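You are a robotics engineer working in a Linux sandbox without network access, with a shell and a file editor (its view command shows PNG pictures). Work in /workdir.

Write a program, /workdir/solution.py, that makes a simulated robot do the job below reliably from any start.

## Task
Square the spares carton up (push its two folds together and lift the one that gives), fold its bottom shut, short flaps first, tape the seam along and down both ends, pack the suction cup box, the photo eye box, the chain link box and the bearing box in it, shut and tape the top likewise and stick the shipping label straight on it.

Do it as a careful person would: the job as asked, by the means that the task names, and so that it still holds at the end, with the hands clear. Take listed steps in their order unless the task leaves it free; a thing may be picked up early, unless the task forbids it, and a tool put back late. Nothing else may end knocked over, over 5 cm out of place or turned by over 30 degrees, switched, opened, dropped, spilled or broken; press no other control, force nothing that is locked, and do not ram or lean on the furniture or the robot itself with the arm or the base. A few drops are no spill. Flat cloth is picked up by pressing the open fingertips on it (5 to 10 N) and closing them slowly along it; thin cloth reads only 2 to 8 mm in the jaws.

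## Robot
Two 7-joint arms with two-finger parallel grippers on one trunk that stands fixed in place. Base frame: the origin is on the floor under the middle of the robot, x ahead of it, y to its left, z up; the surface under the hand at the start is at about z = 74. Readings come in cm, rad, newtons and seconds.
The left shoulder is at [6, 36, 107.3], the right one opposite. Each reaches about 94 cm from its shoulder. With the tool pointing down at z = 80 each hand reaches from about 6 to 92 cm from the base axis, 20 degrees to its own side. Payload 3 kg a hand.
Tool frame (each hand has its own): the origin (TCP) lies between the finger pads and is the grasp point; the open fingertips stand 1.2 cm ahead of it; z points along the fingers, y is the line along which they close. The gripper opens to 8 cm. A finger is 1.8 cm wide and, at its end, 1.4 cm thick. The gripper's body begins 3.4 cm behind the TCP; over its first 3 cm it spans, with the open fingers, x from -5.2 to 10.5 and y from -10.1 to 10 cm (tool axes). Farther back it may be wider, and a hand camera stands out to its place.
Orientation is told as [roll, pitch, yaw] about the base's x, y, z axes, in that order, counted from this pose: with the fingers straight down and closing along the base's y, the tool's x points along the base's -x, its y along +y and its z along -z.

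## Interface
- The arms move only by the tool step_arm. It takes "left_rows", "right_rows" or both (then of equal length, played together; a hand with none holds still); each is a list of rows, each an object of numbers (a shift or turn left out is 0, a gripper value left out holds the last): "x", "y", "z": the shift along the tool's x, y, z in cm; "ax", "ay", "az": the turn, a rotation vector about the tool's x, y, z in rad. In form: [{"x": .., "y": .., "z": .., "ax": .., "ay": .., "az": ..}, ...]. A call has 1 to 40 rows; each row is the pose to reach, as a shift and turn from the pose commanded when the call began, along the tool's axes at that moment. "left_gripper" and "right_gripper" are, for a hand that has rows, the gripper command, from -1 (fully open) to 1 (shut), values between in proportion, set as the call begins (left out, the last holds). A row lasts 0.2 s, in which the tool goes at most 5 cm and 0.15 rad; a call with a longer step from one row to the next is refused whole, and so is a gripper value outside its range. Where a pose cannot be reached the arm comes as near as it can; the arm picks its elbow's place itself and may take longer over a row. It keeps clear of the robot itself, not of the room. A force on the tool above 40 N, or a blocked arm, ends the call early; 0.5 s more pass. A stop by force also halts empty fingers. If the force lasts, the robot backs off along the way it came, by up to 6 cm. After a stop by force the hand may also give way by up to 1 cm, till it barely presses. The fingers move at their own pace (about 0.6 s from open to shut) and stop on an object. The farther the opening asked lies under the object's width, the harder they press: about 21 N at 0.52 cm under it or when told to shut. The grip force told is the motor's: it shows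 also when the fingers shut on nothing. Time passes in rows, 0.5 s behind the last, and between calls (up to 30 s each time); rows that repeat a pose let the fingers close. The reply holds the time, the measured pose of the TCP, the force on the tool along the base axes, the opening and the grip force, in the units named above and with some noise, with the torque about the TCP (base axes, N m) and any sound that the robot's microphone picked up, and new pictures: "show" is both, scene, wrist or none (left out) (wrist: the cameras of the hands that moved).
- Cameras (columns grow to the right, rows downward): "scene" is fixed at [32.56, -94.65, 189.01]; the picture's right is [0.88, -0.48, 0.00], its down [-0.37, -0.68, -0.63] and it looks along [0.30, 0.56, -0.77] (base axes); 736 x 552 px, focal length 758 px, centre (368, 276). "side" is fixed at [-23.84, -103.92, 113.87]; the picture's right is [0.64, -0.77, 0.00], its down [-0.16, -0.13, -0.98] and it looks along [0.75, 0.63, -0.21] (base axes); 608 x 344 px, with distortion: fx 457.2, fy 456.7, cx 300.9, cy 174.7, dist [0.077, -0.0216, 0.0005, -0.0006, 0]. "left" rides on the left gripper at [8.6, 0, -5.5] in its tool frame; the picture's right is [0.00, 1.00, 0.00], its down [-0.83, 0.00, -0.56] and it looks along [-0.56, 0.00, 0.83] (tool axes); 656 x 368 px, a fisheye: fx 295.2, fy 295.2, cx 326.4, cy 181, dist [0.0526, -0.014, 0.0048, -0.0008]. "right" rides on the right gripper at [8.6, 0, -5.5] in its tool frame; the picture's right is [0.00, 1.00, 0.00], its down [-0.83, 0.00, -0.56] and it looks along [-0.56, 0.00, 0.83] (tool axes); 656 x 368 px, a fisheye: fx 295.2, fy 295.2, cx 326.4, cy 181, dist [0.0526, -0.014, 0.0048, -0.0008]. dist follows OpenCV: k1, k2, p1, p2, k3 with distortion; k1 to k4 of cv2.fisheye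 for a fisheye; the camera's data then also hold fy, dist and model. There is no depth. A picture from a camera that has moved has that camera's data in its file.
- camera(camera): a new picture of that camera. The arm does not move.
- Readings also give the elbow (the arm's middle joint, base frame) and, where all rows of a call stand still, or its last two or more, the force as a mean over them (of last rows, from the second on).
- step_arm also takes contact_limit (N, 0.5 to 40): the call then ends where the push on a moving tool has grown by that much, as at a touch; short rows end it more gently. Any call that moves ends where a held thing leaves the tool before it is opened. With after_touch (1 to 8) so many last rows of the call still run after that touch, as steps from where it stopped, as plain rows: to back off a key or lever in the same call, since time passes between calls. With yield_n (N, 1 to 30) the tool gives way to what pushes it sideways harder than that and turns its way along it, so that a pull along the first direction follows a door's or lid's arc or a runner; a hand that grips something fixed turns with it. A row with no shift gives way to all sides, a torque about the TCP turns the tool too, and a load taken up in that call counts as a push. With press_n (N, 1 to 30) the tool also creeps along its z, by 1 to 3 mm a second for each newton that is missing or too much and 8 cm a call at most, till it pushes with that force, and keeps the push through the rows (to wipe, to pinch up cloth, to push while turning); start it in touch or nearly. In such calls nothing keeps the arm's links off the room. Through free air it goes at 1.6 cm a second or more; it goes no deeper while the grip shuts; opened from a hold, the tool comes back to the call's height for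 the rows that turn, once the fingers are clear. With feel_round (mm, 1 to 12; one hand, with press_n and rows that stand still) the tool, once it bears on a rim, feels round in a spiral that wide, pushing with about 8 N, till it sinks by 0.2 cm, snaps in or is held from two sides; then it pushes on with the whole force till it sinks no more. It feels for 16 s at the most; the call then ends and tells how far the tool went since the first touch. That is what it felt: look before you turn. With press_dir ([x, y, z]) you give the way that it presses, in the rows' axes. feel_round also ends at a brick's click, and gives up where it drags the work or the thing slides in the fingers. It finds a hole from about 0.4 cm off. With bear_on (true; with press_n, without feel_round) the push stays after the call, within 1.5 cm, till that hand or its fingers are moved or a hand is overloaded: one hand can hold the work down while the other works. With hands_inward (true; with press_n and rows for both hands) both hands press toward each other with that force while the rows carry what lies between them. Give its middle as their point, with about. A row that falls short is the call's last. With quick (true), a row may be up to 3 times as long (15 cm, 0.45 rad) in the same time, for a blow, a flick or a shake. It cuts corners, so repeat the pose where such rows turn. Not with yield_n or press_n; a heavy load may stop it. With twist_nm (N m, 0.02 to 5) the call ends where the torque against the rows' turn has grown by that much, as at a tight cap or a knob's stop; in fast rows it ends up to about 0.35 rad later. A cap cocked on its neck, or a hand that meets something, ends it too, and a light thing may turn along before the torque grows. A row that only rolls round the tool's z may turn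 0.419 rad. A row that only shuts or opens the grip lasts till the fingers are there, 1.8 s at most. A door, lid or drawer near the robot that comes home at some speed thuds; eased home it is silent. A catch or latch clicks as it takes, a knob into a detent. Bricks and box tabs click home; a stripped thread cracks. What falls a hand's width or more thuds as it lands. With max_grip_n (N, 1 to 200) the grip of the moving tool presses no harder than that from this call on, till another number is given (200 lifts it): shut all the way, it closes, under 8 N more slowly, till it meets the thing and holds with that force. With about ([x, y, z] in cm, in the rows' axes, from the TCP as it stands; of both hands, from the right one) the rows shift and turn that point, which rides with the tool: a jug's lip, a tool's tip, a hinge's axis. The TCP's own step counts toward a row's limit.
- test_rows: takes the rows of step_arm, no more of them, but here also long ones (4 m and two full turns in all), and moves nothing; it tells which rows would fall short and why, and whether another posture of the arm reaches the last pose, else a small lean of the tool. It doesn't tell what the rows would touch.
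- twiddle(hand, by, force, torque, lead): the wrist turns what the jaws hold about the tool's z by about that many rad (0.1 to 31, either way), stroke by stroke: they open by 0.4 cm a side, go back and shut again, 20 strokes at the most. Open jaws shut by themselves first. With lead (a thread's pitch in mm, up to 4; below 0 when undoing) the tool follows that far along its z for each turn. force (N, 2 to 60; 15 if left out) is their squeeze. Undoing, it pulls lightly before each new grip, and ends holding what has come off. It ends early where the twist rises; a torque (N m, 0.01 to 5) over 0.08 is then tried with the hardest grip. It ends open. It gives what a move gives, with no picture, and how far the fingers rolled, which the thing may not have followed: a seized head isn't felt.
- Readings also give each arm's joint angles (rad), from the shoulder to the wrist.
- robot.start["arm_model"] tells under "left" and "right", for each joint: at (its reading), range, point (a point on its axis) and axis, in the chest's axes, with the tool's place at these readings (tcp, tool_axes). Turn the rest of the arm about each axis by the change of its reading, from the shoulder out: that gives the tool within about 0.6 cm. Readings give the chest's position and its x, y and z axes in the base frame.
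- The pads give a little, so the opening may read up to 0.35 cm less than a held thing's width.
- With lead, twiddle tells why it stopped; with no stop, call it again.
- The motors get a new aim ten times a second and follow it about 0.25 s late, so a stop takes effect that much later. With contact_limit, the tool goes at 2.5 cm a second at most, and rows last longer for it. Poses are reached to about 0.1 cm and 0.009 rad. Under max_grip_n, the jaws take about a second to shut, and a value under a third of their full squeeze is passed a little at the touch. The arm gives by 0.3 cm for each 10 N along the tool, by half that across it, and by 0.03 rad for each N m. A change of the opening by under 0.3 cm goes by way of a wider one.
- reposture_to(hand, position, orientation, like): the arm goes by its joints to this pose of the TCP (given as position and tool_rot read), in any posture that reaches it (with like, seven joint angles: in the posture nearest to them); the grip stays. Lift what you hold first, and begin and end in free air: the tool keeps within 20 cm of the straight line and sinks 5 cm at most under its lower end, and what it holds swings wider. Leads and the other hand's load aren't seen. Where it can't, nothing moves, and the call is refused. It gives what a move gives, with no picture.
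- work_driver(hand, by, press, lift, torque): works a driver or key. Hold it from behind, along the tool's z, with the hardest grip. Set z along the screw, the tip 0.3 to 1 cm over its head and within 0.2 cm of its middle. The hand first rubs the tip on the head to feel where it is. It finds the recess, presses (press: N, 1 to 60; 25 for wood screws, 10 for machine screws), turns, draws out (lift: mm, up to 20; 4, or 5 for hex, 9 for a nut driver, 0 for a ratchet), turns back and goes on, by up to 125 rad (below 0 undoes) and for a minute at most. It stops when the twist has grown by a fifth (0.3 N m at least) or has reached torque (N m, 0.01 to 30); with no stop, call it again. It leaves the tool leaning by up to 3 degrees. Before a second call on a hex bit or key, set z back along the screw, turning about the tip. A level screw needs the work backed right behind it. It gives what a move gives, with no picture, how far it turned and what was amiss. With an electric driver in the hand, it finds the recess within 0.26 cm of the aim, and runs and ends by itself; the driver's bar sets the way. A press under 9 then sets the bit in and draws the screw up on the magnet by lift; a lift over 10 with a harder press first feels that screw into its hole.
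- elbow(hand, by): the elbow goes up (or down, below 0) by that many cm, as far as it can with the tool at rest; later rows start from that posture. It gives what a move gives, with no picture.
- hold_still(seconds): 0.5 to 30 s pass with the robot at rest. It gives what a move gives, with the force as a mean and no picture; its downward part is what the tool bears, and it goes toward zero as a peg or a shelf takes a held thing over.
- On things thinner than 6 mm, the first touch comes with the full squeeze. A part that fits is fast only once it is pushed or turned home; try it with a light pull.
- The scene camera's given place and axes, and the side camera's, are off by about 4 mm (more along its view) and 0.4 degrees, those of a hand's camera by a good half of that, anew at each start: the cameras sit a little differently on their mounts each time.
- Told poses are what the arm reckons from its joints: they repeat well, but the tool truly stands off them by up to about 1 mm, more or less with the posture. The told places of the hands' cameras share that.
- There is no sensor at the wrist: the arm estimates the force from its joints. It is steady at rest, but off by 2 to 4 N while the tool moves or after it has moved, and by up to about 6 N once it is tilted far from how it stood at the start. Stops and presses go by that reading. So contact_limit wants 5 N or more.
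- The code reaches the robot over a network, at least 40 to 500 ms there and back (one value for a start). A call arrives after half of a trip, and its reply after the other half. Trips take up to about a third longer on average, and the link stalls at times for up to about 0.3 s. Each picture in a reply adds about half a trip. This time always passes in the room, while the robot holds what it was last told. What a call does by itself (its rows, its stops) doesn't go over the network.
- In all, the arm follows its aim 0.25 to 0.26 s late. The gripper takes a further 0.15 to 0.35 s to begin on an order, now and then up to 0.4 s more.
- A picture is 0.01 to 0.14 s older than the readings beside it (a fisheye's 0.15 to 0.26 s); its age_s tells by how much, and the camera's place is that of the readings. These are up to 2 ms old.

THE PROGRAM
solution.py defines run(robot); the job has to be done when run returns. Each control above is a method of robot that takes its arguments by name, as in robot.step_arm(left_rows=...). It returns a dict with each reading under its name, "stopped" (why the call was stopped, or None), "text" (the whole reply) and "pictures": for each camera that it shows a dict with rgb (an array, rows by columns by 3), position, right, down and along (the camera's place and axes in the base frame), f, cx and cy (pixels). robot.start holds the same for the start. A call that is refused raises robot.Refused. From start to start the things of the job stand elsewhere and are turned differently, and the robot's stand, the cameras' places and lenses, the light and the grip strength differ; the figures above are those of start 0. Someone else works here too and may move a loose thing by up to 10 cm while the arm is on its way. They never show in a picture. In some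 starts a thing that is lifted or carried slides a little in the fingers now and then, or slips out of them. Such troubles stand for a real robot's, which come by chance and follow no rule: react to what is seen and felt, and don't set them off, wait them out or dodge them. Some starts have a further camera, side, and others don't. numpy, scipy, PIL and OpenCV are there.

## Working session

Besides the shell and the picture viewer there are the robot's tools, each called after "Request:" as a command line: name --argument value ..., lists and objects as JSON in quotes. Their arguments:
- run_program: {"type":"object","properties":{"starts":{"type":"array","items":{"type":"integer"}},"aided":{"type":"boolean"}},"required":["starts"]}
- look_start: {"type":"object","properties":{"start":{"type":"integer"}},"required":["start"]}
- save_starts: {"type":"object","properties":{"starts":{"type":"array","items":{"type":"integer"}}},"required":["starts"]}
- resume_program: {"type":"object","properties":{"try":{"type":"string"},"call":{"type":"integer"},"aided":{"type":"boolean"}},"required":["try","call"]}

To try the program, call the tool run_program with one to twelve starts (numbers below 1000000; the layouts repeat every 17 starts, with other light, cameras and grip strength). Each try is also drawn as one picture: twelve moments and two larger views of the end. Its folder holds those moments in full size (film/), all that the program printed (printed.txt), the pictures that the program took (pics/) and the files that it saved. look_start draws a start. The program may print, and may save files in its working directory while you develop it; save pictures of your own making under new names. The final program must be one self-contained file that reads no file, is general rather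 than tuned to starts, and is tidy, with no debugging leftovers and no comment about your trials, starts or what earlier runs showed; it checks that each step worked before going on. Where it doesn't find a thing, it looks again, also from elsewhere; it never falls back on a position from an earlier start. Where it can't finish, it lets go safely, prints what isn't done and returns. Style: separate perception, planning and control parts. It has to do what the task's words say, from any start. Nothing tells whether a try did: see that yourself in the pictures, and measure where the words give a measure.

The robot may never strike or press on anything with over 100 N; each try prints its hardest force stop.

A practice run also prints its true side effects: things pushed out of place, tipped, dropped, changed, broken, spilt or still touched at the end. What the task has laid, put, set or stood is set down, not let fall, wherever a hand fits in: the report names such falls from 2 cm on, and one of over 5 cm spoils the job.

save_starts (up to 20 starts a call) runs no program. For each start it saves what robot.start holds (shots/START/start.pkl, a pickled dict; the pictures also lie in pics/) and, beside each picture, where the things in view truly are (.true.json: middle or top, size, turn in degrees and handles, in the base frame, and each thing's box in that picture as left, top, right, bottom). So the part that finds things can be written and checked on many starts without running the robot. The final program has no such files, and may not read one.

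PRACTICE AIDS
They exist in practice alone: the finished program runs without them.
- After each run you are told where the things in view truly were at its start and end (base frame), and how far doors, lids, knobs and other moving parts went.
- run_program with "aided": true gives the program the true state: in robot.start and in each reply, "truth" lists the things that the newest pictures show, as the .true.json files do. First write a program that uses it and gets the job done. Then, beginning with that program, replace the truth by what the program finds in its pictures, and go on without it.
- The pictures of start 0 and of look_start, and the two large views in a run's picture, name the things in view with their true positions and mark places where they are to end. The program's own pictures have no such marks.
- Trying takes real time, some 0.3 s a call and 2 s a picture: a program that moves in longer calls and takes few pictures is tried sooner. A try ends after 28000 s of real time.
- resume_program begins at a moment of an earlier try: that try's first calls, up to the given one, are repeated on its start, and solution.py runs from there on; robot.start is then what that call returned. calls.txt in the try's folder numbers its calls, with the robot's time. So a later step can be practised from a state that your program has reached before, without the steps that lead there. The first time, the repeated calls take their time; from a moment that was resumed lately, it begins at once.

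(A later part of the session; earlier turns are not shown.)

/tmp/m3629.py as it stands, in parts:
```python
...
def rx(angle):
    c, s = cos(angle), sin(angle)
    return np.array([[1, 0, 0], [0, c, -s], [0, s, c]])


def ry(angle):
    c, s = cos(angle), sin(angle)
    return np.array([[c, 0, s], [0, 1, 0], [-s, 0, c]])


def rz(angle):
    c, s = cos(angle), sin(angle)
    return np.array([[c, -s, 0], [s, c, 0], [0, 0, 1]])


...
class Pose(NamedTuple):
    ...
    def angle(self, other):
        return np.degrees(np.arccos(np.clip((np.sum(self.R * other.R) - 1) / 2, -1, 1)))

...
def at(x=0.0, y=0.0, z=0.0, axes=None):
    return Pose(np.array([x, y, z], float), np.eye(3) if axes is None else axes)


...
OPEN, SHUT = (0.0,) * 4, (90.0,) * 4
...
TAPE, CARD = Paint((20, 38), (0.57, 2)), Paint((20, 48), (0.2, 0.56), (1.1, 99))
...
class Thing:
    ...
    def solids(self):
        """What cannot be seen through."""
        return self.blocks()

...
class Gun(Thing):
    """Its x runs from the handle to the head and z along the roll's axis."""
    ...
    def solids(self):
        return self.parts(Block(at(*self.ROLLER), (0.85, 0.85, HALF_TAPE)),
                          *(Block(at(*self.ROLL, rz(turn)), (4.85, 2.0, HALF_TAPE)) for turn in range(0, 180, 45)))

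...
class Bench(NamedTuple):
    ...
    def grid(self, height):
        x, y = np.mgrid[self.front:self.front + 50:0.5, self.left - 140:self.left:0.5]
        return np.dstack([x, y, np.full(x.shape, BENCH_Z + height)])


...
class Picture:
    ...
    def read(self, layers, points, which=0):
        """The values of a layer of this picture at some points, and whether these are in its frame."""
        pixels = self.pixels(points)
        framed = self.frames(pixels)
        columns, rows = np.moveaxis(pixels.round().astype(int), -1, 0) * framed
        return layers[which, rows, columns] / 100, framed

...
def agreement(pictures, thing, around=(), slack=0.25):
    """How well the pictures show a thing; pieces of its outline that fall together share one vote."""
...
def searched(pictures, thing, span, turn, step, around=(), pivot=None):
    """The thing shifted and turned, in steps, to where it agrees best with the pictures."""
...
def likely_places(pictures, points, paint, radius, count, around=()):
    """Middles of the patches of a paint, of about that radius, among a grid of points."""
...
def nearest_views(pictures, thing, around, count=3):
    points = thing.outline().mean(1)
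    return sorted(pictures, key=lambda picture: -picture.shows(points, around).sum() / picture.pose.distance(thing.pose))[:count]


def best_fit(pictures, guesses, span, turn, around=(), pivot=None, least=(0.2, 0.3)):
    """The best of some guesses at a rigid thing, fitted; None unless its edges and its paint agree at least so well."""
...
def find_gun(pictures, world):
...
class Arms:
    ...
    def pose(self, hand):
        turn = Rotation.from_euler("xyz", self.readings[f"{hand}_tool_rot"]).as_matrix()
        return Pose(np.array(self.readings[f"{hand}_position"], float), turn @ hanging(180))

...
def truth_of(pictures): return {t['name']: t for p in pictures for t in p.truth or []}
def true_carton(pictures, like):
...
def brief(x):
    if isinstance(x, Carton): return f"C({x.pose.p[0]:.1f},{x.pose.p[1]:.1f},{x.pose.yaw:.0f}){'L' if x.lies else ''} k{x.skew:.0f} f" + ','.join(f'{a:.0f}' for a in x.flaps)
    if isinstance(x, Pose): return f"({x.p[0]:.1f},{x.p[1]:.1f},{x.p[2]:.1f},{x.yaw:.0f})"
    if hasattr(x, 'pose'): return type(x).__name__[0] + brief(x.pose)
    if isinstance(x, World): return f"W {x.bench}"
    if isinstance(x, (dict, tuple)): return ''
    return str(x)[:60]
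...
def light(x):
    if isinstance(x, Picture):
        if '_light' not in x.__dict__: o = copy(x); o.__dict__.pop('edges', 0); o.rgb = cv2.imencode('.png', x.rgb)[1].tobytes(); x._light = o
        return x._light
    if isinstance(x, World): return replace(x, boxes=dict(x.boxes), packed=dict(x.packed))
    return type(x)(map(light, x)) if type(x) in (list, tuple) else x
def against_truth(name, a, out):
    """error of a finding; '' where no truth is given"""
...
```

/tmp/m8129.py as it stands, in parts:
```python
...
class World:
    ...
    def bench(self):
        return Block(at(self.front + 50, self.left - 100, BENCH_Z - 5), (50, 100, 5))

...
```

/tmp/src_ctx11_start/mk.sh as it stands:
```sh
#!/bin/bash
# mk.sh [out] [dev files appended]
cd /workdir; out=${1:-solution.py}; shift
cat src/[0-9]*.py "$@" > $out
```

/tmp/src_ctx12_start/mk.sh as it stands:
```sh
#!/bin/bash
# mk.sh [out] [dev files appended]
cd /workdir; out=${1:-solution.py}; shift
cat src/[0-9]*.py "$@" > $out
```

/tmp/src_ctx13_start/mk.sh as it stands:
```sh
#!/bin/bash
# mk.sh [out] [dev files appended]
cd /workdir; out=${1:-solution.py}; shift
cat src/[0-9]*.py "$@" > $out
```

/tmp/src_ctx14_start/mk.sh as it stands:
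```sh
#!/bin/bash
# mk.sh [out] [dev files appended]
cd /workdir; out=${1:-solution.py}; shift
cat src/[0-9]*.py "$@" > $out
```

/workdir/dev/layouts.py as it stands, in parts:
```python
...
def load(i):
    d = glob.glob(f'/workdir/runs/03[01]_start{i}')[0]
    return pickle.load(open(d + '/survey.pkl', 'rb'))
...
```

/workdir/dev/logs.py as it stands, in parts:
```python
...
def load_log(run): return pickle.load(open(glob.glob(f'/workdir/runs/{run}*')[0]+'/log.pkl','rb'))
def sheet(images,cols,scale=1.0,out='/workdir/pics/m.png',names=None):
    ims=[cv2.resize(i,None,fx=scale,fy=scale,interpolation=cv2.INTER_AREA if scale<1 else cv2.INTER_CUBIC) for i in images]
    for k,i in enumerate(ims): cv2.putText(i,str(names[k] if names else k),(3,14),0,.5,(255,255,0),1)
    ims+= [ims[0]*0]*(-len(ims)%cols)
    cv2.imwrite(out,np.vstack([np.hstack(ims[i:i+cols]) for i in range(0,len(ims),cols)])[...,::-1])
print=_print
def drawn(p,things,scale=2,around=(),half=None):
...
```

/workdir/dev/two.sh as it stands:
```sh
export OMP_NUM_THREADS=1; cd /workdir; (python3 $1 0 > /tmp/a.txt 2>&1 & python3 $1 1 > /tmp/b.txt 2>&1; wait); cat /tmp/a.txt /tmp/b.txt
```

```bash
cd /workdir; cat src/2_things.py; cat src/5a_fitting.py
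```

```text
# ======================================================== models of the things

BENCH_Z = 74.0

BOARD = 0.17                # half the thickness of the board
HALF_LENGTH, HALF_WIDTH = 11.0, 7.5
FLAP, HALF_TAPE = 7.5, 2.4
LONG_CREASE, SHORT_CREASE = 5.07, 4.65
LID = LONG_CREASE + BOARD   # shut top or bottom, from the carton's middle
FLOOR = BOARD - LONG_CREASE
END = HALF_LENGTH + 2 * BOARD
BACK_FLAP, LEFT_FLAP, FRONT_FLAP, RIGHT_FLAP = range(4)
OPEN, SHUT = (0.0,) * 4, (90.0,) * 4


class Paint(NamedTuple):
    """Ranges of hue, of saturation and of brightness as a share of a picture's usual one."""
    hue: tuple = (-180, 360)
    saturation: tuple = (-1, 2)
    brightness: tuple = (0.1, 99)


BLUE, YELLOW = Paint((200, 250), (0.3, 2)), Paint((36, 62), (0.52, 2))
GREEN, RED = Paint((85, 175), (0.2, 2)), Paint((-18, 14), (0.33, 2))
TAPE, CARD = Paint((20, 38), (0.57, 2)), Paint((20, 48), (0.2, 0.56), (1.1, 99))
WHITE, BLACK = Paint(saturation=(-1, 0.2), brightness=(1.3, 99)), Paint(saturation=(-1, 0.3), brightness=(-1, 1.15))


@dataclass(frozen=True)
class Thing:
    pose: Pose

    def moved(self, x=0.0, y=0.0, yaw=0.0, up=0.0):
        return replace(self, pose=self.pose.moved(x, y, yaw).raised(up))

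    def slid(self, pivot, x=0.0, y=0.0, turn=0.0):
        """Shifted along a pivot's x and y and turned about its z."""
        return replace(self, pose=pivot @ at(x, y, 0, rz(turn)) @ pivot.inverse() @ self.pose)

    def blocks(self):
        """The room that it takes."""
        raise NotImplementedError

    def solids(self):
        """What cannot be seen through."""
        return self.blocks()

    def outline(self):
        """Pieces of the edges that show in a picture."""
        return np.vstack([block.edges() for block in self.blocks()])

    def paintwork(self):
        """Points of the surface, by their paint."""
        return {}


@dataclass(frozen=True)
class Carton(Thing):
    """Its x runs across the seam, y along it and z toward the flaps that are worked on."""
    skew: float = 90.0      # angle between the walls
    flaps: tuple = OPEN
    under: float = 0.0      # angle of the four flaps at the other end

    @staticmethod
    def lying(x, y, yaw, skew=2.0):
        return Carton(at(x, y, BENCH_Z + 2 * BOARD + HALF_WIDTH * sin(skew), rz(yaw) @ ry(-90)), skew)

    @staticmethod
    def on_flaps(x, y, yaw, **state):
        return Carton(at(x, y, BENCH_Z + LONG_CREASE + FLAP, rz(yaw)), **state)

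    @staticmethod
    def on_bottom(x, y, yaw, **state):
        return Carton(at(x, y, BENCH_Z + LID, rz(yaw)), under=90.0, **state)

    @property
    def lies(self):
        return self.pose.R[2, 2] < 0.5

    def with_flap(self, which, angle):
        return replace(self, flaps=tuple(angle if i == which else old for i, old in enumerate(self.flaps)))

    def with_skew(self, skew):
        skew = np.clip(skew, 2, 150)
        return replace(self, skew=skew).moved(up=self.lies * HALF_WIDTH * (sin(skew) - sin(self.skew)))

    def toward(self, other, share):
        return replace(self, pose=self.pose.toward(other.pose, share), skew=mix(self.skew, other.skew, share))

    def wall(self, which):
        """Middle of a wall, x outward."""
        if which in (BACK_FLAP, FRONT_FLAP):
            local = at(BOARD + HALF_WIDTH * sin(self.skew), -HALF_WIDTH * cos(self.skew))
        else:
            local = at(0, HALF_LENGTH, 0, rz(self.skew)) @ at(BOARD)
        return self.pose @ at(axes=rz(180 * (which // 2))) @ local

    def flap(self, which, angle=None):
        """Middle of a flap's crease, x out of its outer face and z toward its edge."""
        angle = self.flaps[which] if angle is None else angle
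        return self.wall(which) @ at(0, 0, SHORT_CREASE if which % 2 else LONG_CREASE, ry(-angle))

    def blocks(self):
        blocks = []
        for which, angle in enumerate(self.flaps):
            wall = self.wall(which)
            half, crease = (HALF_WIDTH, SHORT_CREASE) if which % 2 else (HALF_LENGTH, LONG_CREASE)
            blocks.append(Block(wall, (BOARD, half, crease)))
            for end, fold in ((1, angle), (-1, self.under)):
                flap = wall @ at(0, 0, end * crease, ry(-end * fold)) @ at(0, 0, end * FLAP / 2)
                blocks.append(Block(flap, (BOARD, half - 0.1, FLAP / 2)))
        return blocks

    def tape_lines(self, aside):
        """Points beside the middle of the tape: on the right end, along the seam and on the left end."""
        lines = (((-END, LID - 3.6), (-END, LID - 1), 4), ((-10.4, LID), (10.4, LID), 20), ((END, LID - 1), (END, LID - 3.6), 4))
        return [self.pose.to_base(np.linspace((aside, *start), (aside, *end), count)) for start, end, count in lines]

    def outline(self):
        """Flaps stay shut only under tape."""
        tape = [pieces_of(line) for aside in (-HALF_TAPE, HALF_TAPE) if self.flaps == SHUT for line in self.tape_lines(aside)]
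        return np.vstack([super().outline(), *tape])


@dataclass(frozen=True)
class Box(Thing):
    size: tuple
    paint: Paint

    def blocks(self):
        return [Block(self.pose, np.array(self.size) / 2)]

    def frame(self, inset):
        length, width, height = np.array(self.size) / 2
        return Block(self.pose @ at(z=height), (length - inset, width - inset, 0)).edges()

    def outline(self):
        """The largest face bears a pale panel."""
        return np.vstack([super().outline()] + [self.frame(0.45)] * (self.size[2] == min(self.size)))

    def paintwork(self):
        sides = [self.frame(0).mean(1) - share * self.size[2] * self.pose.R[:, 2] for share in (0.2, 0.8)]
        return {self.paint: np.vstack([self.frame(0.2).mean(1), *sides])}

    def over_bench(self, pose, lift=0.0):
        """Level, at the place and the turn of a pose."""
        return replace(self, pose=at(*pose.p[:2], BENCH_Z + lift + self.size[2] / 2, rz(pose.yaw)))

    def turned_like(self, other):
        """The same box, told by those of its axes that are nearest to another's."""
        quarters = int(round((other.pose.yaw - self.pose.yaw) / 90))
        length, width, height = self.size
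        return replace(self.moved(yaw=90 * quarters), size=(width, length, height) if quarters % 2 else self.size)


class Spare(NamedTuple):
    name: str
    size: tuple
    paint: Paint


SPARES = SUCTION_CUPS, PHOTO_EYE, CHAIN_LINKS, BEARINGS = (
    Spare("suction cup box", (8.5, 4.8, 3.6), BLUE),
    Spare("photo eye box", (9.0, 4.4, 3.0), YELLOW),
    Spare("chain link box", (7.0, 4.5, 2.6), GREEN),
    Spare("bearing box", (5.2, 5.0, 3.4), RED),
)


@dataclass(frozen=True)
class Gun(Thing):
    """Its x runs from the handle to the head and z along the roll's axis."""
    HEIGHT, GRIP_WIDTH = 2.9, 2.3
    HANDLE = Block(at(-8.8, -1.75), (6.45, 1.0, 1.4))
    ROLL, ROLL_RADIUS, HUB_RADIUS = np.array([3.6, 0.87, 0.0]), 5.4, 3.75
    ROLLER, ROLLER_RADIUS = np.array([14.15, -5.05, 0.0]), 1.2
    BUTT = np.array([-13.3, -1.75, 0.0])
    STRAND = np.linspace((8.6, -2.0, 0), (13.0, -5.7, 0), 6)
    WAYS_TO_REST = ((HEIGHT, rx(0)), (HEIGHT, rx(180)),      # height of the roll's middle, and the axes
                    (5.4, ry(47) @ rx(-90)), (5.4, ry(-21) @ rx(-90)), (5.9, ry(-6) @ rx(90)))

    @property
    def hub_up(self):
        return self.pose.R[2, 2] > 0.5

    @property
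    def stands(self):
        return abs(self.pose.R[2, 2]) < 0.5

    def toppled(self, way):
        x, y, _ = self.pose.to_base(self.ROLL) + self.HEIGHT * way
        edge = at(x, y, BENCH_Z, np.c_[way, np.cross(UP, way), UP])
        return Gun(edge @ at(axes=ry(90)) @ edge.inverse() @ self.pose)

    def parts(self, *parts):
        return [Block(self.pose @ part.pose, part.half) for part in (self.HANDLE, *parts)]

    def blocks(self):
        return self.parts(Block(at(*self.ROLL), (5.0, 5.0, 2.7)), Block(at(11.5, -3.7), (3.8, 2.5, 2.7)))

    def solids(self):
        return self.parts(Block(at(*self.ROLLER), (0.85, 0.85, HALF_TAPE)),
                          *(Block(at(*self.ROLL, rz(turn)), (4.85, 2.0, HALF_TAPE)) for turn in range(0, 180, 45)))

    def outline(self):
        tape = np.vstack([circle(self.ROLL, self.ROLL_RADIUS), circle(self.ROLLER, self.ROLLER_RADIUS), pieces_of(self.STRAND)])
        side = HALF_TAPE * UP
        return self.pose.to_base(np.vstack([tape + side, tape - side, circle(self.ROLL + side, self.HUB_RADIUS), self.HANDLE.edges()]))

    def paintwork(self):
        def rings(*rings):
            return np.vstack([circle(self.ROLL + height * UP, radius)[:, 0] for radius, height in rings])

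        red = np.vstack([self.HANDLE.balls(1.1)[::3, :3], rings((2.8, HALF_TAPE))])
        tape = rings((4.5, HALF_TAPE), (self.ROLL_RADIUS, 1.0), (self.ROLL_RADIUS, -1.0))
        return {RED: self.pose.to_base(red), TAPE: self.pose.to_base(tape)}


@dataclass(frozen=True)
class Label(Thing):
    """Its x runs from the end that stands out of the feeder to the other."""
    HALF = (5.7, 3.8, 0.02)

    def blocks(self):
        return [Block(self.pose, self.HALF)]

    def paintwork(self):
        return {WHITE: Block(self.pose @ at(z=0.03), (5.2, 3.3, 0)).edges().mean(1)}


@dataclass(frozen=True)
class Feeder(Thing):
    """Told by the pose of the label that it offers."""
    HEIGHT = 7.5

    def blocks(self):
        return [Block(self.pose @ at(3.0, 0, -3.85), (5.4, 5.9, 3.65)), *Label(self.pose).blocks()]

    def paintwork(self):
        beside = np.vstack([np.linspace((-1.5, y, 0), (7.5, y, 0), 10) for y in (-4.9, 4.9)])
        return {**Label(self.pose).paintwork(), BLACK: self.pose.to_base(beside)}


class Bench(NamedTuple):
    front: float
    left: float

    def block(self):
        return Block(at(self.front + 50, self.left - 100, BENCH_Z - 5), (50, 100, 5))

    def to_edge(self, points):
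        return np.minimum(points[..., 0] - self.front, self.left - points[..., 1])

    def well_over(self, pose):
        return pose.moved(max(0, self.front + 14 - pose.p[0]), min(0, self.left - 14 - pose.p[1]))

    def grid(self, height):
        x, y = np.mgrid[self.front:self.front + 50:0.5, self.left - 140:self.left:0.5]
        return np.dstack([x, y, np.full(x.shape, BENCH_Z + height)])


@dataclass
class World:
    """Where the things were seen last."""
    bench: Bench
    carton: Carton = None
    gun: Gun = None
    feeder: Feeder = None
    boxes: dict = field(default_factory=dict)       # on the bench, by Spare
    packed: dict = field(default_factory=dict)      # in the carton's frame, by Spare

    def things(self, without=()):
        things = [self.carton, self.gun, self.feeder, *self.boxes.values()]
        return [thing for thing in things if not any(thing is other for other in (None, *without))]

    def blocks(self, without=()):
        return [block for thing in self.things(without) for block in thing.blocks()]

    def solids(self, without=()):
        return [block for thing in self.things(without) for block in thing.solids()]

    def outline(self):
        return np.vstack([thing.outline() for thing in self.things()])

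    def obstacles(self, without=()):
        return [self.bench.block()] + self.blocks(without)


# ================================== perception: fitting a thing's model to edges

class Sighting(NamedTuple):
    """Those pieces of an outline that a picture should show."""
    picture: Picture
    which: np.ndarray
    points: np.ndarray
    pixels: np.ndarray
    normals: np.ndarray
    directions: np.ndarray

    def nearness(self, slack, shifts=np.zeros(3)):
        """How well each piece, shifted so, is met by an edge within that many cm."""
        picture = self.picture
        size = slack * picture.focal[0] / np.median(norm(self.points - picture.pose.p))
        layers = picture.nearness(2 ** max(0, round(np.log2(size))))
        near, framed = picture.read(layers, self.points + shifts[..., None, :], self.directions)
        return (near - 0.1) * framed

    def pull(self, reach):
        """The pixels on the edges near the pieces, and their weights."""
        offsets = np.linspace(-2.5, 2.5, 41) * reach
        columns, rows = (self.pixels[:, None] + offsets[:, None] * self.normals[:, None]).transpose(2, 0, 1)
        edges = map_coordinates(self.picture.edges, np.broadcast_arrays(self.directions[:, None], rows, columns), float, order=1) / 100
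        weights = edges * np.exp(-(offsets / reach) ** 2 / 2) + 1e-6
        return self.pixels + self.normals * (weights ** 2 @ offsets / (weights ** 2).sum(1))[:, None], np.sqrt(weights.max(1))


def sightings(pictures, pieces, solids):
    points, found = pieces.mean(1), []
    for picture in pictures:
        starts, ends = picture.pixels(pieces).transpose(1, 0, 2)
        pixels, normals = picture.pixels(points), unit(ends - starts)[:, ::-1] * (1, -1)
        directions = np.round(np.arctan2(normals[:, 1], normals[:, 0]) / np.pi * DIRECTIONS).astype(int) % DIRECTIONS
        which = np.flatnonzero(picture.shows(points, solids) & (norm(ends - starts) > 1.5))
        if len(which):
            found.append(Sighting(picture, which, points[which], pixels[which], normals[which], directions[which]))
    return found


def outline_in(pictures, thing, around):
    return sightings(pictures, thing.outline(), [*thing.solids(), *around])


def paint_in(pictures, paintwork, solids, shifts=np.zeros((1, 3))):
    """For each shift, how well those points of some paintwork that should show have their paint."""
    found = [np.zeros((len(shifts), 0))]
    for picture, (paint, points) in itertools.product(pictures, paintwork.items()):
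        tint, framed = picture.read(picture.tint(paint), points[picture.shows(points, solids)] + shifts[:, None])
        found.append(np.where(framed, tint, np.nan))
    return np.hstack(found)


class Agreement(NamedTuple):
    total: float
    edges: float    # means, from 0 to 1
    paint: float


def agreement(pictures, thing, around=(), slack=0.25):
    """How well the pictures show a thing; pieces of its outline that fall together share one vote."""
    votes, weights = [np.zeros(8)], [np.ones(8)]
    for seen in outline_in(pictures, thing, around):
        spots = cKDTree(np.c_[seen.pixels, 4 * cos(seen.directions * 360 / DIRECTIONS), 4 * sin(seen.directions * 360 / DIRECTIONS)])
        votes.append(seen.nearness(slack))
        weights.append(1 / spots.query_ball_point(spots.data, 4.5, return_length=True))
    votes, weights = np.concatenate(votes), np.concatenate(weights)
    tints = paint_in(pictures, thing.paintwork(), [*thing.solids(), *around])
    return Agreement(votes @ weights + (tints - 0.3).sum(), votes @ weights / weights.sum(), tints.sum() / (tints.size + 4))


def searched(pictures, thing, span, turn, step, around=(), pivot=None):
    """The thing shifted and turned, in steps, to where it agrees best with the pictures."""
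    pivot = pivot or at(*thing.pose.p)
    line = np.arange(-round(span / step), round(span / step) + 1) * step
    shifts = np.array([(x, y, 0) for x in line for y in line if np.hypot(x, y) <= span + step / 2])
    radius = norm(pivot.to_local(thing.outline().mean(1))[:, :2]).mean()
    best, best_score = thing, -np.inf
    for angle in np.linspace(-turn, turn, 1 + 2 * int(np.ceil(np.radians(turn) * radius / step))):
        turned, moves = thing.slid(pivot, turn=angle), shifts @ pivot.R.T
        scores = np.nansum(paint_in(pictures, turned.paintwork(), [*turned.solids(), *around], moves) - 0.3, 1) - 0.01 * norm(shifts)
        scores += sum(seen.nearness(0.6 * step, moves).sum(1) for seen in outline_in(pictures, turned, around))
        if scores.max() > best_score:
            best, best_score = thing.slid(pivot, *shifts[scores.argmax(), :2], angle), scores.max()
    return best


def best_change(scene, spreads, around=(), reaches=(4, 3, 2, 1.5, 1.2, 1.2)):
    """The change, of about these sizes, with which scene(change) gives pictures and a thing that agree."""
    change = np.zeros(len(spreads))
    for reach in reaches:
        pictures, thing = scene(change)
        pulls = [(pictures.index(seen.picture), seen, *seen.pull(reach)) for seen in outline_in(pictures, thing, around)]

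        def misses(change):
            pictures, thing = scene(change)
            points = thing.outline().mean(1)
            return np.concatenate([change / spreads] + [
                weights * ((pictures[number].pixels(points[seen.which]) - goals) * seen.normals).sum(1)
                for number, seen, goals, weights in pulls])

        change = least_squares(misses, change, x_scale=spreads, loss="soft_l1", max_nfev=3).x
    return change


def refined(pictures, vary, spreads, around=()):
    return vary(*best_change(lambda change: (pictures, vary(*change)), spreads, around))
```

```bash
cd /workdir; cat > /tmp/a.py <<'E'
exec(open('/workdir/dev/logs.py').read())
ims=[];names=[]
for run,t0 in (('060_start92',960),('060_start87',750),('060_start87',800)):
    L=load_log(run)
    a,o=[(a,o) for s,n,a,kw,o in L if n=='find_gun' and a[0][0].clock>t0][0]
    for p in a[0]:
        ims.append(drawn(p,[o] if o else [],1)); names.append(f'{run[-2:]} {p.clock:.0f}')
    print(run,{n:(t['centre'],t.get('handles'),t.get('size'),t.get('turn')) for n,t in truth_of(a[0]).items() if 'gun' in n})
sheet(ims,2,names=names)
E
OMP_NUM_THREADS=1 python3 /tmp/a.py; awk '$2>940 && $2<975' runs/060_start92/calls.txt | cut -c1-160
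```

```text
060_start92 {'red tape gun': ([68.4, -25.3, 81.7], [[71.5, -32.3, 87.3]], [30.7, 12.5, 5.8], None)}
060_start87 {'red tape gun': ([75.4, -33.0, 82.7], [[80.3, -33.6, 90.8]], [30.7, 12.5, 5.8], None)}
060_start87 {'red tape gun': ([76.9, -24.1, 79.2], [[83.4, -17.8, 82.0]], [30.7, 12.5, 5.8], None)}
412 940.1 s reposture_to
413 945.6 s step_arm
414 947.7 s reposture_to
415 949.4 s reposture_to
416 951.9 s reposture_to
417 954.8 s reposture_to
418 956.6 s reposture_to
419 958.3 s reposture_to
420 959.8 s reposture_to
421 962.3 s step_arm
422 964.5 s step_arm
423 966.5 s step_arm
424 969.1 s reposture_to
425 971.3 s reposture_to
426 973.6 s reposture_to
```

View /workdir/pics/m.png

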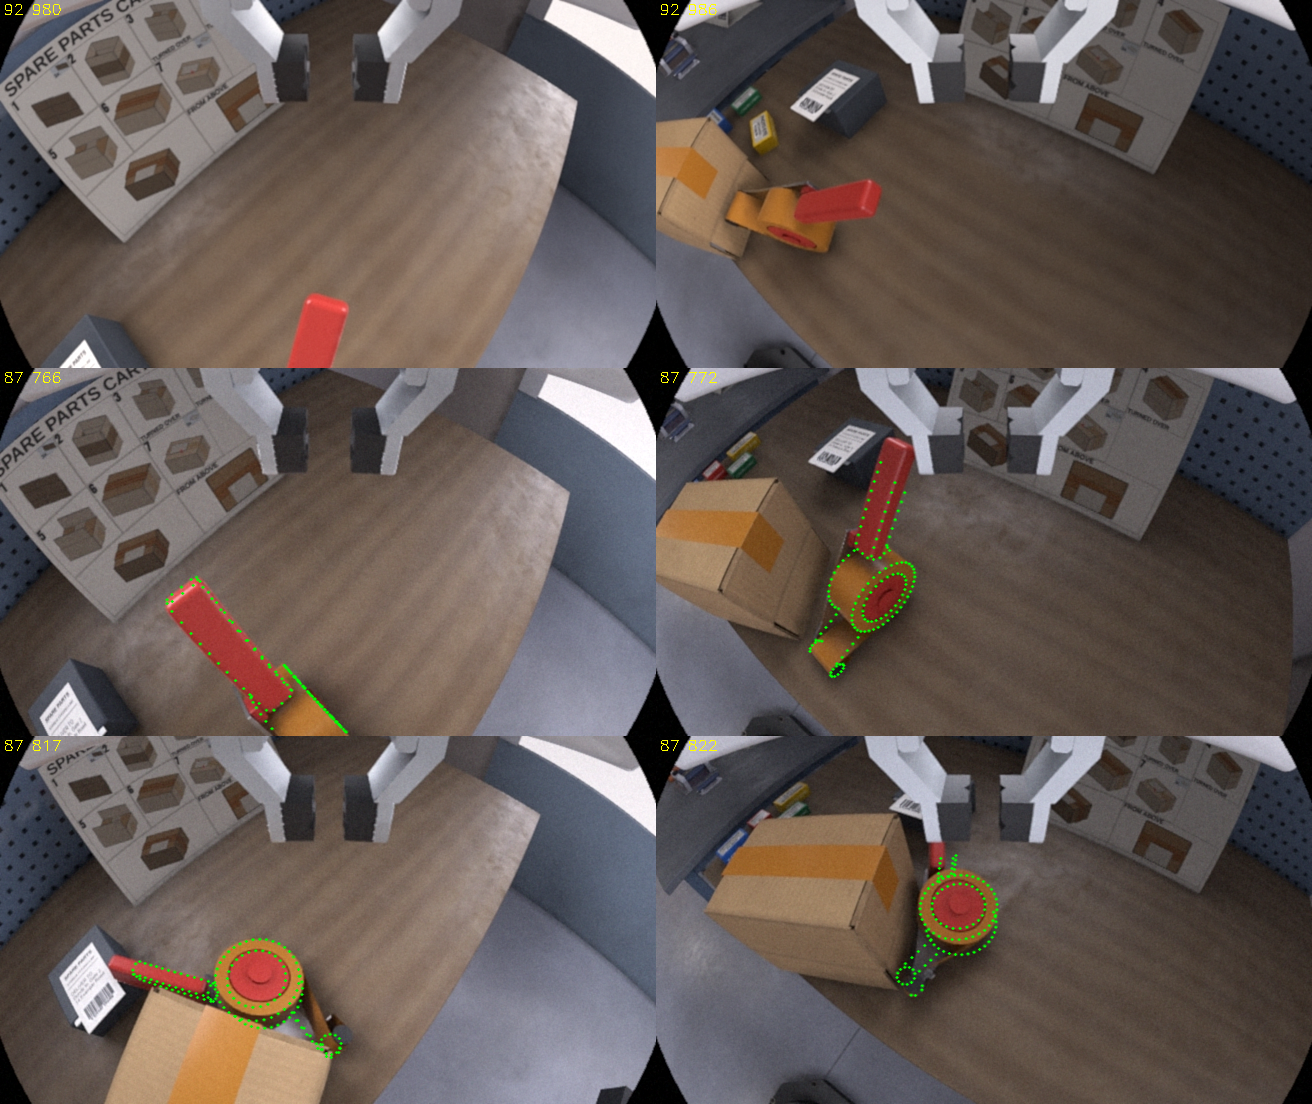

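```bash
cd /workdir; for f in runs/05[3-9]*/lines.txt runs/060*/lines.txt; do grep -B1 "TROUBLE.*held thing left.*gun\|TROUBLE.*does not hold.*gun" $f | grep "thud\|TROUBLE" | sed -e 's/stopped (right hand): the held thing left the tool/left/' -e 's/TROUBLE//' -e 's/:[0-9]*//g' | tr -s ' ' | tr '\n' ' ' | sed -e "s|^|${f:5:11}|" -e 's/$/\n/'; done | cut -c1-330
```

```text
055_start45 [844] heard thud  [844] s4 left < return_gun go_to_start go [ 48. 42. 114.] [ 73. -59. 92.]  [1905] s11 left < tape use_gun go [ 54. -8. 110.] [ 73. -50. 84.] 
056_start36 [816] heard thud  [816] s4 left < tape use_gun go [ 54. -7. 117.] [ 74. -59. 100.]  [1074] s4 stopped in row 8 (right hand) the held thing left the tool < return_gun returning_gun [ 48. 42. 114.] [ 71. -70. 80.] 
056_start37 [646] s4 left < tape use_gun go [ 54. -8. 117.] [ 82. -52. 104.]  [907] s4 the carton has been moved < tape use_gun [ 64. -12. 109.] [ 84. -47. 109.]  [924] s4 stopped in row 9 (right hand) the held thing left the tool < return_gun returning_gun [ 63. -11. 112.] [ 80. -68. 80.] 
056_start42 [706] s4 stopped in row 1 (right hand) the held thing left the tool < tape use_gun run_tape feel [ 64. -12. 94.] [ 82. -45. 96.] 
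056_start49 [819] heard thud  [819] s4 left < return_gun go_to_start go [ 48. 42. 114.] [ 71. -63. 110.]  [1503] s11 left < tape use_gun go [ 54. -8. 110.] [ 76. -54. 108.] 
057_start36 [730] heard thud  [731] s4 stopped in row 1 (right hand) the held thing left the tool < return_gun go_to_start returning_gun [ 48. 42. 114.] [ 65. -71. 92.] 
058_start36 [1006] s4 stopped in row 12 (right hand) the held thing left the tool < take_gun relaying_gun [ 54. -8. 117.] [ 73. -73. 88.] 
058_start54 [1366] heard snap, thud  [1366] s4 stopped in row 16 (right hand) the held thing left the tool < tape use_gun _rt roll [ 64. -12. 93.] [ 74. -29. 115.]  [1591] s4 stopped in row 8 (right hand) the held thing left the tool < take_gun taking_gun [ 54. -8. 117.] [ 56. -52. 86.] 
058_start55 [585] heard thud  [585] s4 stopped in row 11 (right hand) the held thing left the tool < experiment use_gun _rt roll [ 64. -12. 93.] [ 83. -46. 101.] 
058_start66 [687] s4 left < experiment use_gun go [ 54. -8. 117.] [ 78. -55. 104.]  [1335] s4 stopped in row 16 (right hand) the held thing left the tool < tape use_gun _rt roll [ 63. -11. 93.] [ 82. -43. 96.] 
059_start36 [754] s4 stopped in row 4 (right hand) the held thing left the tool < return_gun carry_gun go travel [ 48. 42. 114.] [ 73. -65. 84.] 
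059_start82 [1625] s11 the right hand does not hold what it should < tape take_gun taking_gun [ 53. -8. 110.] [ 74. -67. 83.] 
059_start84 [611] s4 left < tape use_gun carry_gun [ 54. -8. 117.] [ 83. -55. 92.] 
060_start86 [1441] s11 left < return_gun carry_gun go [ 48. 42. 114.] [ 81. -60. 88.] 
060_start87 [748] heard thud  [750] s4 left < return_gun carry_gun go [ 48. 42. 114.] [ 84. -47. 95.]  [1829] s11 left < return_gun carry_gun go [ 48. 42. 114.] [ 79. -62. 86.] 
060_start90 [575] s4 left < tape use_gun carry_gun [ 54. -8. 117.] [ 80. -61. 87.] 
060_start92 [958] heard thud  [960] s4 left < return_gun carry_gun go [ 48. 42. 114.] [ 84. -47. 95.] 
060_start93 [758] s4 left < tape use_gun carry_gun [ 54. -8. 117.] [ 78. -63. 85.] 
060_start98 [1425] s11 stopped in row 5 (right hand) the held thing left the tool < tape take_gun taking_gun [ 54. -8. 110.] [ 70. -68. 83.] 
```

```bash
cd /workdir; grep -A1 "heard.*thud" runs/0[56]*/lines.txt | grep -v "heard\|^--" | grep -v "held thing left" | cut -c1-200; cat > /tmp/a.py <<'E'
exec(open('/workdir/dev/logs.py').read())
def tilted(pictures, gun, around):
    for step, axes in itertools.product((1.0, 0.5, 0.3), (rx(90), ry(90), rz(0))):
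        gun = searched(pictures, gun, 2 * step, 25 * step, step, around, gun.pose @ at(*Gun.ROLL, axes))
    return gun
ims=[];names=[]
for run,t0 in (('060_start92',960),('060_start92',990),('060_start92',1030),('060_start87',750),('060_start87',800),('060_start87',850)):
    L=load_log(run)
    a,o=[(a,o) for s,n,a,kw,o in L if n=='find_gun' and a[0][0].clock>t0][0]
    P,W=a
    c=true_carton(P,W.carton) or W.carton
    W=replace(W,carton=replace(c,flaps=SHUT)); around=W.solids(without=[W.gun])
    t=time.time(); g=find_gun(P,W); t1=time.time()
    if g is None: print(run,t0,brief(c),None); continue
    g2=tilted(nearest_views(P,g,around),g,around)
    print(run,t0,brief(c),brief(g),np.round(agreement(P,g,around),2),against_truth('find_gun',a,g),'->',np.round(agreement(P,g2,around),2),against_truth('find_gun',a,g2),round(g.pose.angle(g2.pose)),round(t1-t),round(time.time()-t1))
    ims.append(drawn(nearest_views(P,g,around)[0],[g2],2,half=200))
sheet(ims,3)
E
OMP_NUM_THREADS=1 python3 /tmp/a.py
```

```text
runs/055_start46/lines.txt-  [274] find_carton C(63.8,-25.5,1)L k3 f4,2,-0,-1 e0.2/1/3
runs/056_start36/lines.txt-clock 2187 calls 1114 pics 119 real 2488 cpu 426 MB 407
runs/058_start36/lines.txt-  [1818] find_gun None  5s
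runs/058_start52/lines.txt-  [922] find_gun G(71.9,-48.2,76.9,-148) e0.3 roller[-0.3 -0.2 -0.7] 10s
runs/058_start52/lines.txt-  [1530] find_gun None  7s
runs/058_start54/lines.txt-  [1927] find_gun G(78.0,-28.0,76.9,-83) 
runs/058_start55/lines.txt-  [827] find_gun G(66.4,-57.7,76.9,55) e0.1 roller[-0.1  0.   0. ] 7s
runs/058_start57/lines.txt-  [1561] find_gun None  8s
runs/058_start61/lines.txt-  [858] find_gun None 
runs/058_start63/lines.txt-  [811] find_gun G(84.6,-43.1,76.9,36) e0.3 roller[ 0.  -0.2 -0.7]
runs/058_start63/lines.txt-  [1054] find_gun G(93.7,-47.5,76.9,-20)  7s
runs/058_start63/lines.txt-  [1258] find_gun None  6s
runs/058_start66/lines.txt-  [906] find_gun G(76.7,-47.9,76.9,-92) e0.3 roller[-0.1 -0.4 -0.7] 7s
060_start92 960 C(57.6,0.0,25) k90 f90,90,90,90 G(65.7,-20.1,78.7,24) [62.72  0.18  0.74] e6.6 roller[-20.2  -7.4  -0.4] OFF -> [66.54  0.19  0.78] e6.7 roller[-20.7  -6.3  -0.4] OFF 6 5 1
060_start92 990 C(57.6,0.0,25) k90 f90,90,90,90 G(67.9,-24.3,82.6,-154) [171.93   0.21   0.7 ] e1.4 roller[-0.1 -3.9 -0.4] OFF -> [295.48   0.42   0.93] e0.3 roller[-0.3 -0.1 -0.4] 22 10 1
060_start92 1030 C(57.6,0.0,25) k90 f90,90,90,90 G(68.6,-26.0,78.9,25) [201.28   0.15   0.63] e2.9 roller[-4.7  7.  -0.4] OFF -> [374.65   0.4    0.87] e0.3 roller[-0.1  0.1 -0.4] 45 12 1
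060_start87 750 C(64.0,-12.3,24) k90 f90,90,90,90 G(75.4,-33.1,82.6,-97) [157.94   0.43   0.69] e0.2 roller[-0.1  0.2 -0.1] -> [162.5    0.44   0.69] e0.2 roller[-0.1 -0.2 -0.1] 2 6 1
060_start87 800 C(64.0,-12.3,24) k90 f90,90,90,90 G(77.0,-24.2,76.9,-141) [146.67   0.24   0.71] e2.3 roller[-0.5 -1.7 -1.9] OFF -> [227.17   0.43   0.86] e0.3 roller[ 0.  -0.3 -0.5] 19 7 1
060_start87 850 C(64.0,-12.3,24) k90 f90,90,90,90 G(69.7,-36.2,76.9,-146) [236.87   0.46   0.73] e0.1 roller[-0.1 -0.1  0. ] -> [234.99   0.46   0.73] e0.2 roller[-0.2 -0.1 -0.4] 1 6 1
```

View /workdir/pics/m.png

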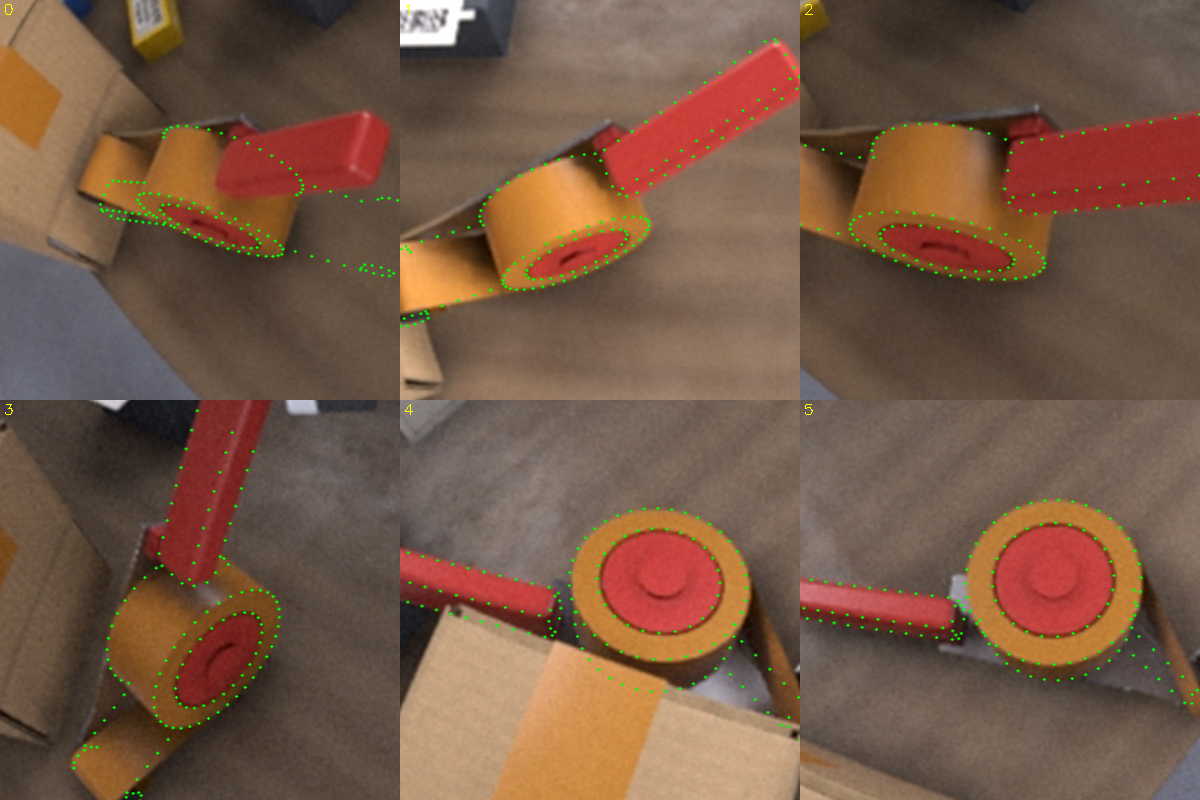

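```bash
cd /workdir; cat > /tmp/a.py <<'E'
exec(open('/workdir/dev/logs.py').read())
rows=[];keep=[]
for d in sorted(glob.glob('runs/05[6-9]*')+glob.glob('runs/060*'))[int(sys.argv[1])::2]:
    run=d[5:]
    try: L=load_log(run)
    except Exception: continue
    for s,n,a,kw,o in L:
        if n=='find_world' and o: rows.append((agreement(a[0],o.gun,o.carton.solids()).edges,run,'survey'))
        if n=='find_gun':
            if o: 
                e=agreement(a[0],o,a[1].solids(without=[a[1].gun])).edges; rows.append((e,run,f'{a[0][0].clock:.0f} n{len(a[0])} '+against_truth(n,a,o)[:4]))
            if not o or e<0.3: keep.append((run,a,o))
rows.sort()
print(len(rows),np.percentile([r[0] for r in rows],[5,25,50]).round(2),'; '.join(f'{e:.2f} {r[:3]+r[9:]} {w}' for e,r,w in rows[:22]))
pickle.dump(light(keep),open(f'/tmp/guns{sys.argv[1]}.pkl','wb'))
E
bash dev/two.sh /tmp/a.py
```

```text
198 [0.25 0.45 0.47] 0.14 05857 1577 n4 ; 0.18 05854 1922 n2 ; 0.21 05857 1671 n2 e0.3; 0.21 05863 806 n2 e0.3; 0.21 05857 820 n2 e0.3; 0.22 05857 789 n2 e0.2; 0.22 05863 931 n2 e0.3; 0.23 06087 817 n2 e2.5; 0.24 05854 1205 n2 e0.4; 0.24 05863 871 n2 e0.4; 0.25 05863 901 n2 e0.3; 0.28 05854 1230 n2 e0.4; 0.38 05863 571 n2 e0.2; 0.38 05750 survey; 0.38 05642 866 n2 e0.3; 0.39 05863 599 n2 e0.2; 0.41 05739 survey; 0.41 05854 survey; 0.41 05857 1031 n2 e0.2; 0.41 05639 survey; 0.41 05863 703 n2 e0.2; 0.41 05854 610 n2 
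165 [0.25 0.46 0.48] 0.21 05861 753 n2 e0.3; 0.21 05852 1268 n2 e0.3; 0.22 05852 801 n2 e0.4; 0.24 05866 1181 n2 e0.3; 0.24 05852 1196 n2 e0.4; 0.24 05866 1212 n2 e0.4; 0.24 05852 765 n2 e0.4; 0.25 05852 1232 n2 e0.4; 0.25 05852 915 n2 e0.3; 0.26 05852 950 n2 e0.3; 0.27 05861 723 n2 e0.4; 0.29 05866 970 n2 e0.3; 0.30 05866 901 n2 e0.3; 0.40 05945 survey; 0.41 06092 survey; 0.42 05980 survey; 0.42 05649 survey; 0.43 05649 1619 n2 e0.2; 0.43 05866 1381 n2 e0.1; 0.43 05649 1519 n2 e0.2; 0.43 05855 690 n2 e0.0; 0.44 06086 survey
```

```bash
cd /workdir; cat > /tmp/a.py <<'E'
exec(open('/workdir/dev/logs.py').read())
def tilted(pictures, gun, around):
    views = nearest_views(pictures, gun, around)
    for step, axes in itertools.product((1.0, 0.5, 0.3), (rx(90), ry(90), rz(0))):
        gun = searched(views, gun, 2 * step, 25 * step, step, around, gun.pose @ at(*Gun.ROLL, axes))
    return gun
for run,a,o in pickle.load(open(f'/tmp/guns{sys.argv[1]}.pkl','rb')):
    pictures,world=a
    if run=='060_start92': world=replace(world,carton=replace(true_carton(pictures,world.carton),flaps=SHUT))
    around, guesses = world.solids(without=[world.gun]), []
    for height, axes in Gun.WAYS_TO_REST:
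        for place in likely_places(pictures, world.bench.grid(height), TAPE, 5.0, 3, around):
            gun = Gun(at(*place, axes) @ at(*-Gun.ROLL))
            guesses.append(searched(nearest_views(pictures, gun, around), gun, 4.5, 180, 1.5, around, at(*place)))
    guesses.sort(key=lambda gun: agreement(pictures, gun, around, 0.9))
    if not guesses: continue
    g=best_fit(pictures, guesses[-5:], 1.6, 10, around, least=(-1,-1))
    g2=max((tilted(pictures,x,around) for x in guesses[-5:]),key=lambda x:agreement(pictures,x,around))
    A,B=agreement(pictures,g,around),agreement(pictures,g2,around)
    f=lambda A:f'{A.total:.0f} {A.edges:.2f} {A.paint:.2f}'
    print(run[:3]+run[9:],f'{pictures[0].clock:.0f} n{len(pictures)}',f(A),against_truth('find_gun',a,g)[:5],'|',f(B),against_truth('find_gun',a,g2)[:5],round(g.pose.angle(g2.pose)),flush=True)
E
time bash dev/two.sh /tmp/a.py
```

```text
05836 1812 n2 2 0.19 0.00  | 4 0.07 0.56  25
05836 1832 n4 1 0.08 0.10  | -0 0.06 0.00  175
05854 1205 n2 69 0.24 0.62 e0.4  | 68 0.24 0.61 e1.2  7
05854 1230 n2 81 0.28 0.45 e0.4  | 68 0.17 0.51 e0.6  10
05854 1922 n2 9 0.18 0.44  | 13 0.25 0.62  26
05854 1950 n2 6 0.10 0.34  | 5 0.06 0.49  31
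05854 1968 n4 -3 0.03 0.04  | 2 0.06 0.20  175
05854 2007 n7 -2 0.08 0.07  | -18 0.05 0.00  83
05854 2056 n2 2 0.05 0.27  | 8 0.19 0.47  30
05854 2075 n4 -4 0.02 0.06  | 2 0.15 0.03  42
05854 2109 n7 -0 0.07 0.09  | -11 0.02 0.09  156
05857 789 n2 83 0.22 0.56 e0.2  | 100 0.23 0.64 e0.6  6
05857 820 n2 78 0.21 0.51 e0.3  | 78 0.22 0.49 e0.3  9
05857 1556 n2 92 0.12 0.80  | 106 0.19 0.83  3
05857 1577 n4 186 0.14 0.61  | 184 0.11 0.64  11
05857 1671 n2 101 0.21 0.64 e0.3  | 109 0.21 0.71 e0.1  7
05863 806 n2 73 0.21 0.48 e0.3  | 81 0.22 0.52 e0.5  4
05863 871 n2 88 0.24 0.53 e0.4  | 92 0.19 0.62 e1.3  0
05863 901 n2 103 0.25 0.60 e0.3  | 111 0.25 0.64 e0.5  6
05863 931 n2 79 0.22 0.50 e0.3  | 91 0.15 0.66 e1.2  25
05863 1253 n2 2 0.07 0.20  | 4 0.08 0.33  175
05863 1271 n4 0 0.05 0.08  | 4 0.14 0.07  143
05863 1304 n7 5 0.19 0.00  | -2 0.05 0.05  86
06087 817 n2 156 0.23 0.74 e2.5  | 194 0.33 0.82 e0.3  30
05852 765 n2 102 0.24 0.67 e0.4  | 113 0.26 0.72 e0.8  2
05852 801 n2 71 0.22 0.46 e0.4  | 82 0.25 0.49 e0.4  3
05852 915 n2 83 0.25 0.48 e0.3  | 80 0.22 0.50 e0.9  10
05852 950 n2 86 0.26 0.46 e0.3  | 60 0.17 0.43 e0.4  19
05852 1196 n2 104 0.24 0.66 e0.4  | 120 0.25 0.75 e0.5  7
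05852 1232 n2 91 0.25 0.54 e0.4  | 85 0.22 0.54 e0.4  4
05852 1268 n2 61 0.21 0.41 e0.3  | 80 0.23 0.51 e0.4  12
05852 1524 n2 2 0.14 0.17  | 5 0.14 0.29  137
05852 1548 n4 -3 0.11 0.00  | -0 0.08 0.00  162
05852 1590 n7 -2 0.03 0.05  | -6 -0.07 0.14  177
05861 723 n2 93 0.27 0.60 e0.4  | 109 0.30 0.67 e0.3  4
05861 753 n2 62 0.21 0.42 e0.3  | 89 0.27 0.53 e0.2  7
05861 892 n7 -6 0.11 0.08  | -9 0.03 0.04  83
05866 901 n2 93 0.30 0.43 e0.3  | 93 0.26 0.51 e0.9  10
05866 970 n2 82 0.29 0.38 e0.3  | 68 0.17 0.48 e1.2  26
05866 1181 n2 78 0.24 0.49 e0.3  | 87 0.23 0.55 e0.6  7
05866 1212 n2 79 0.24 0.46 e0.4  | 83 0.24 0.50 e0.3  6
06092 980 n2 63 0.18 0.74 e6.6  | 96 0.21 0.87 e4.4  163
06092 1000 n4 172 0.21 0.70 e1.4  | 312 0.46 0.93 e0.3  22
06092 1041 n7 201 0.15 0.63 e2.9  | 379 0.40 0.87 e0.6  46
real	4m39.873s
user	8m35.114s
sys	0m4.334s
```

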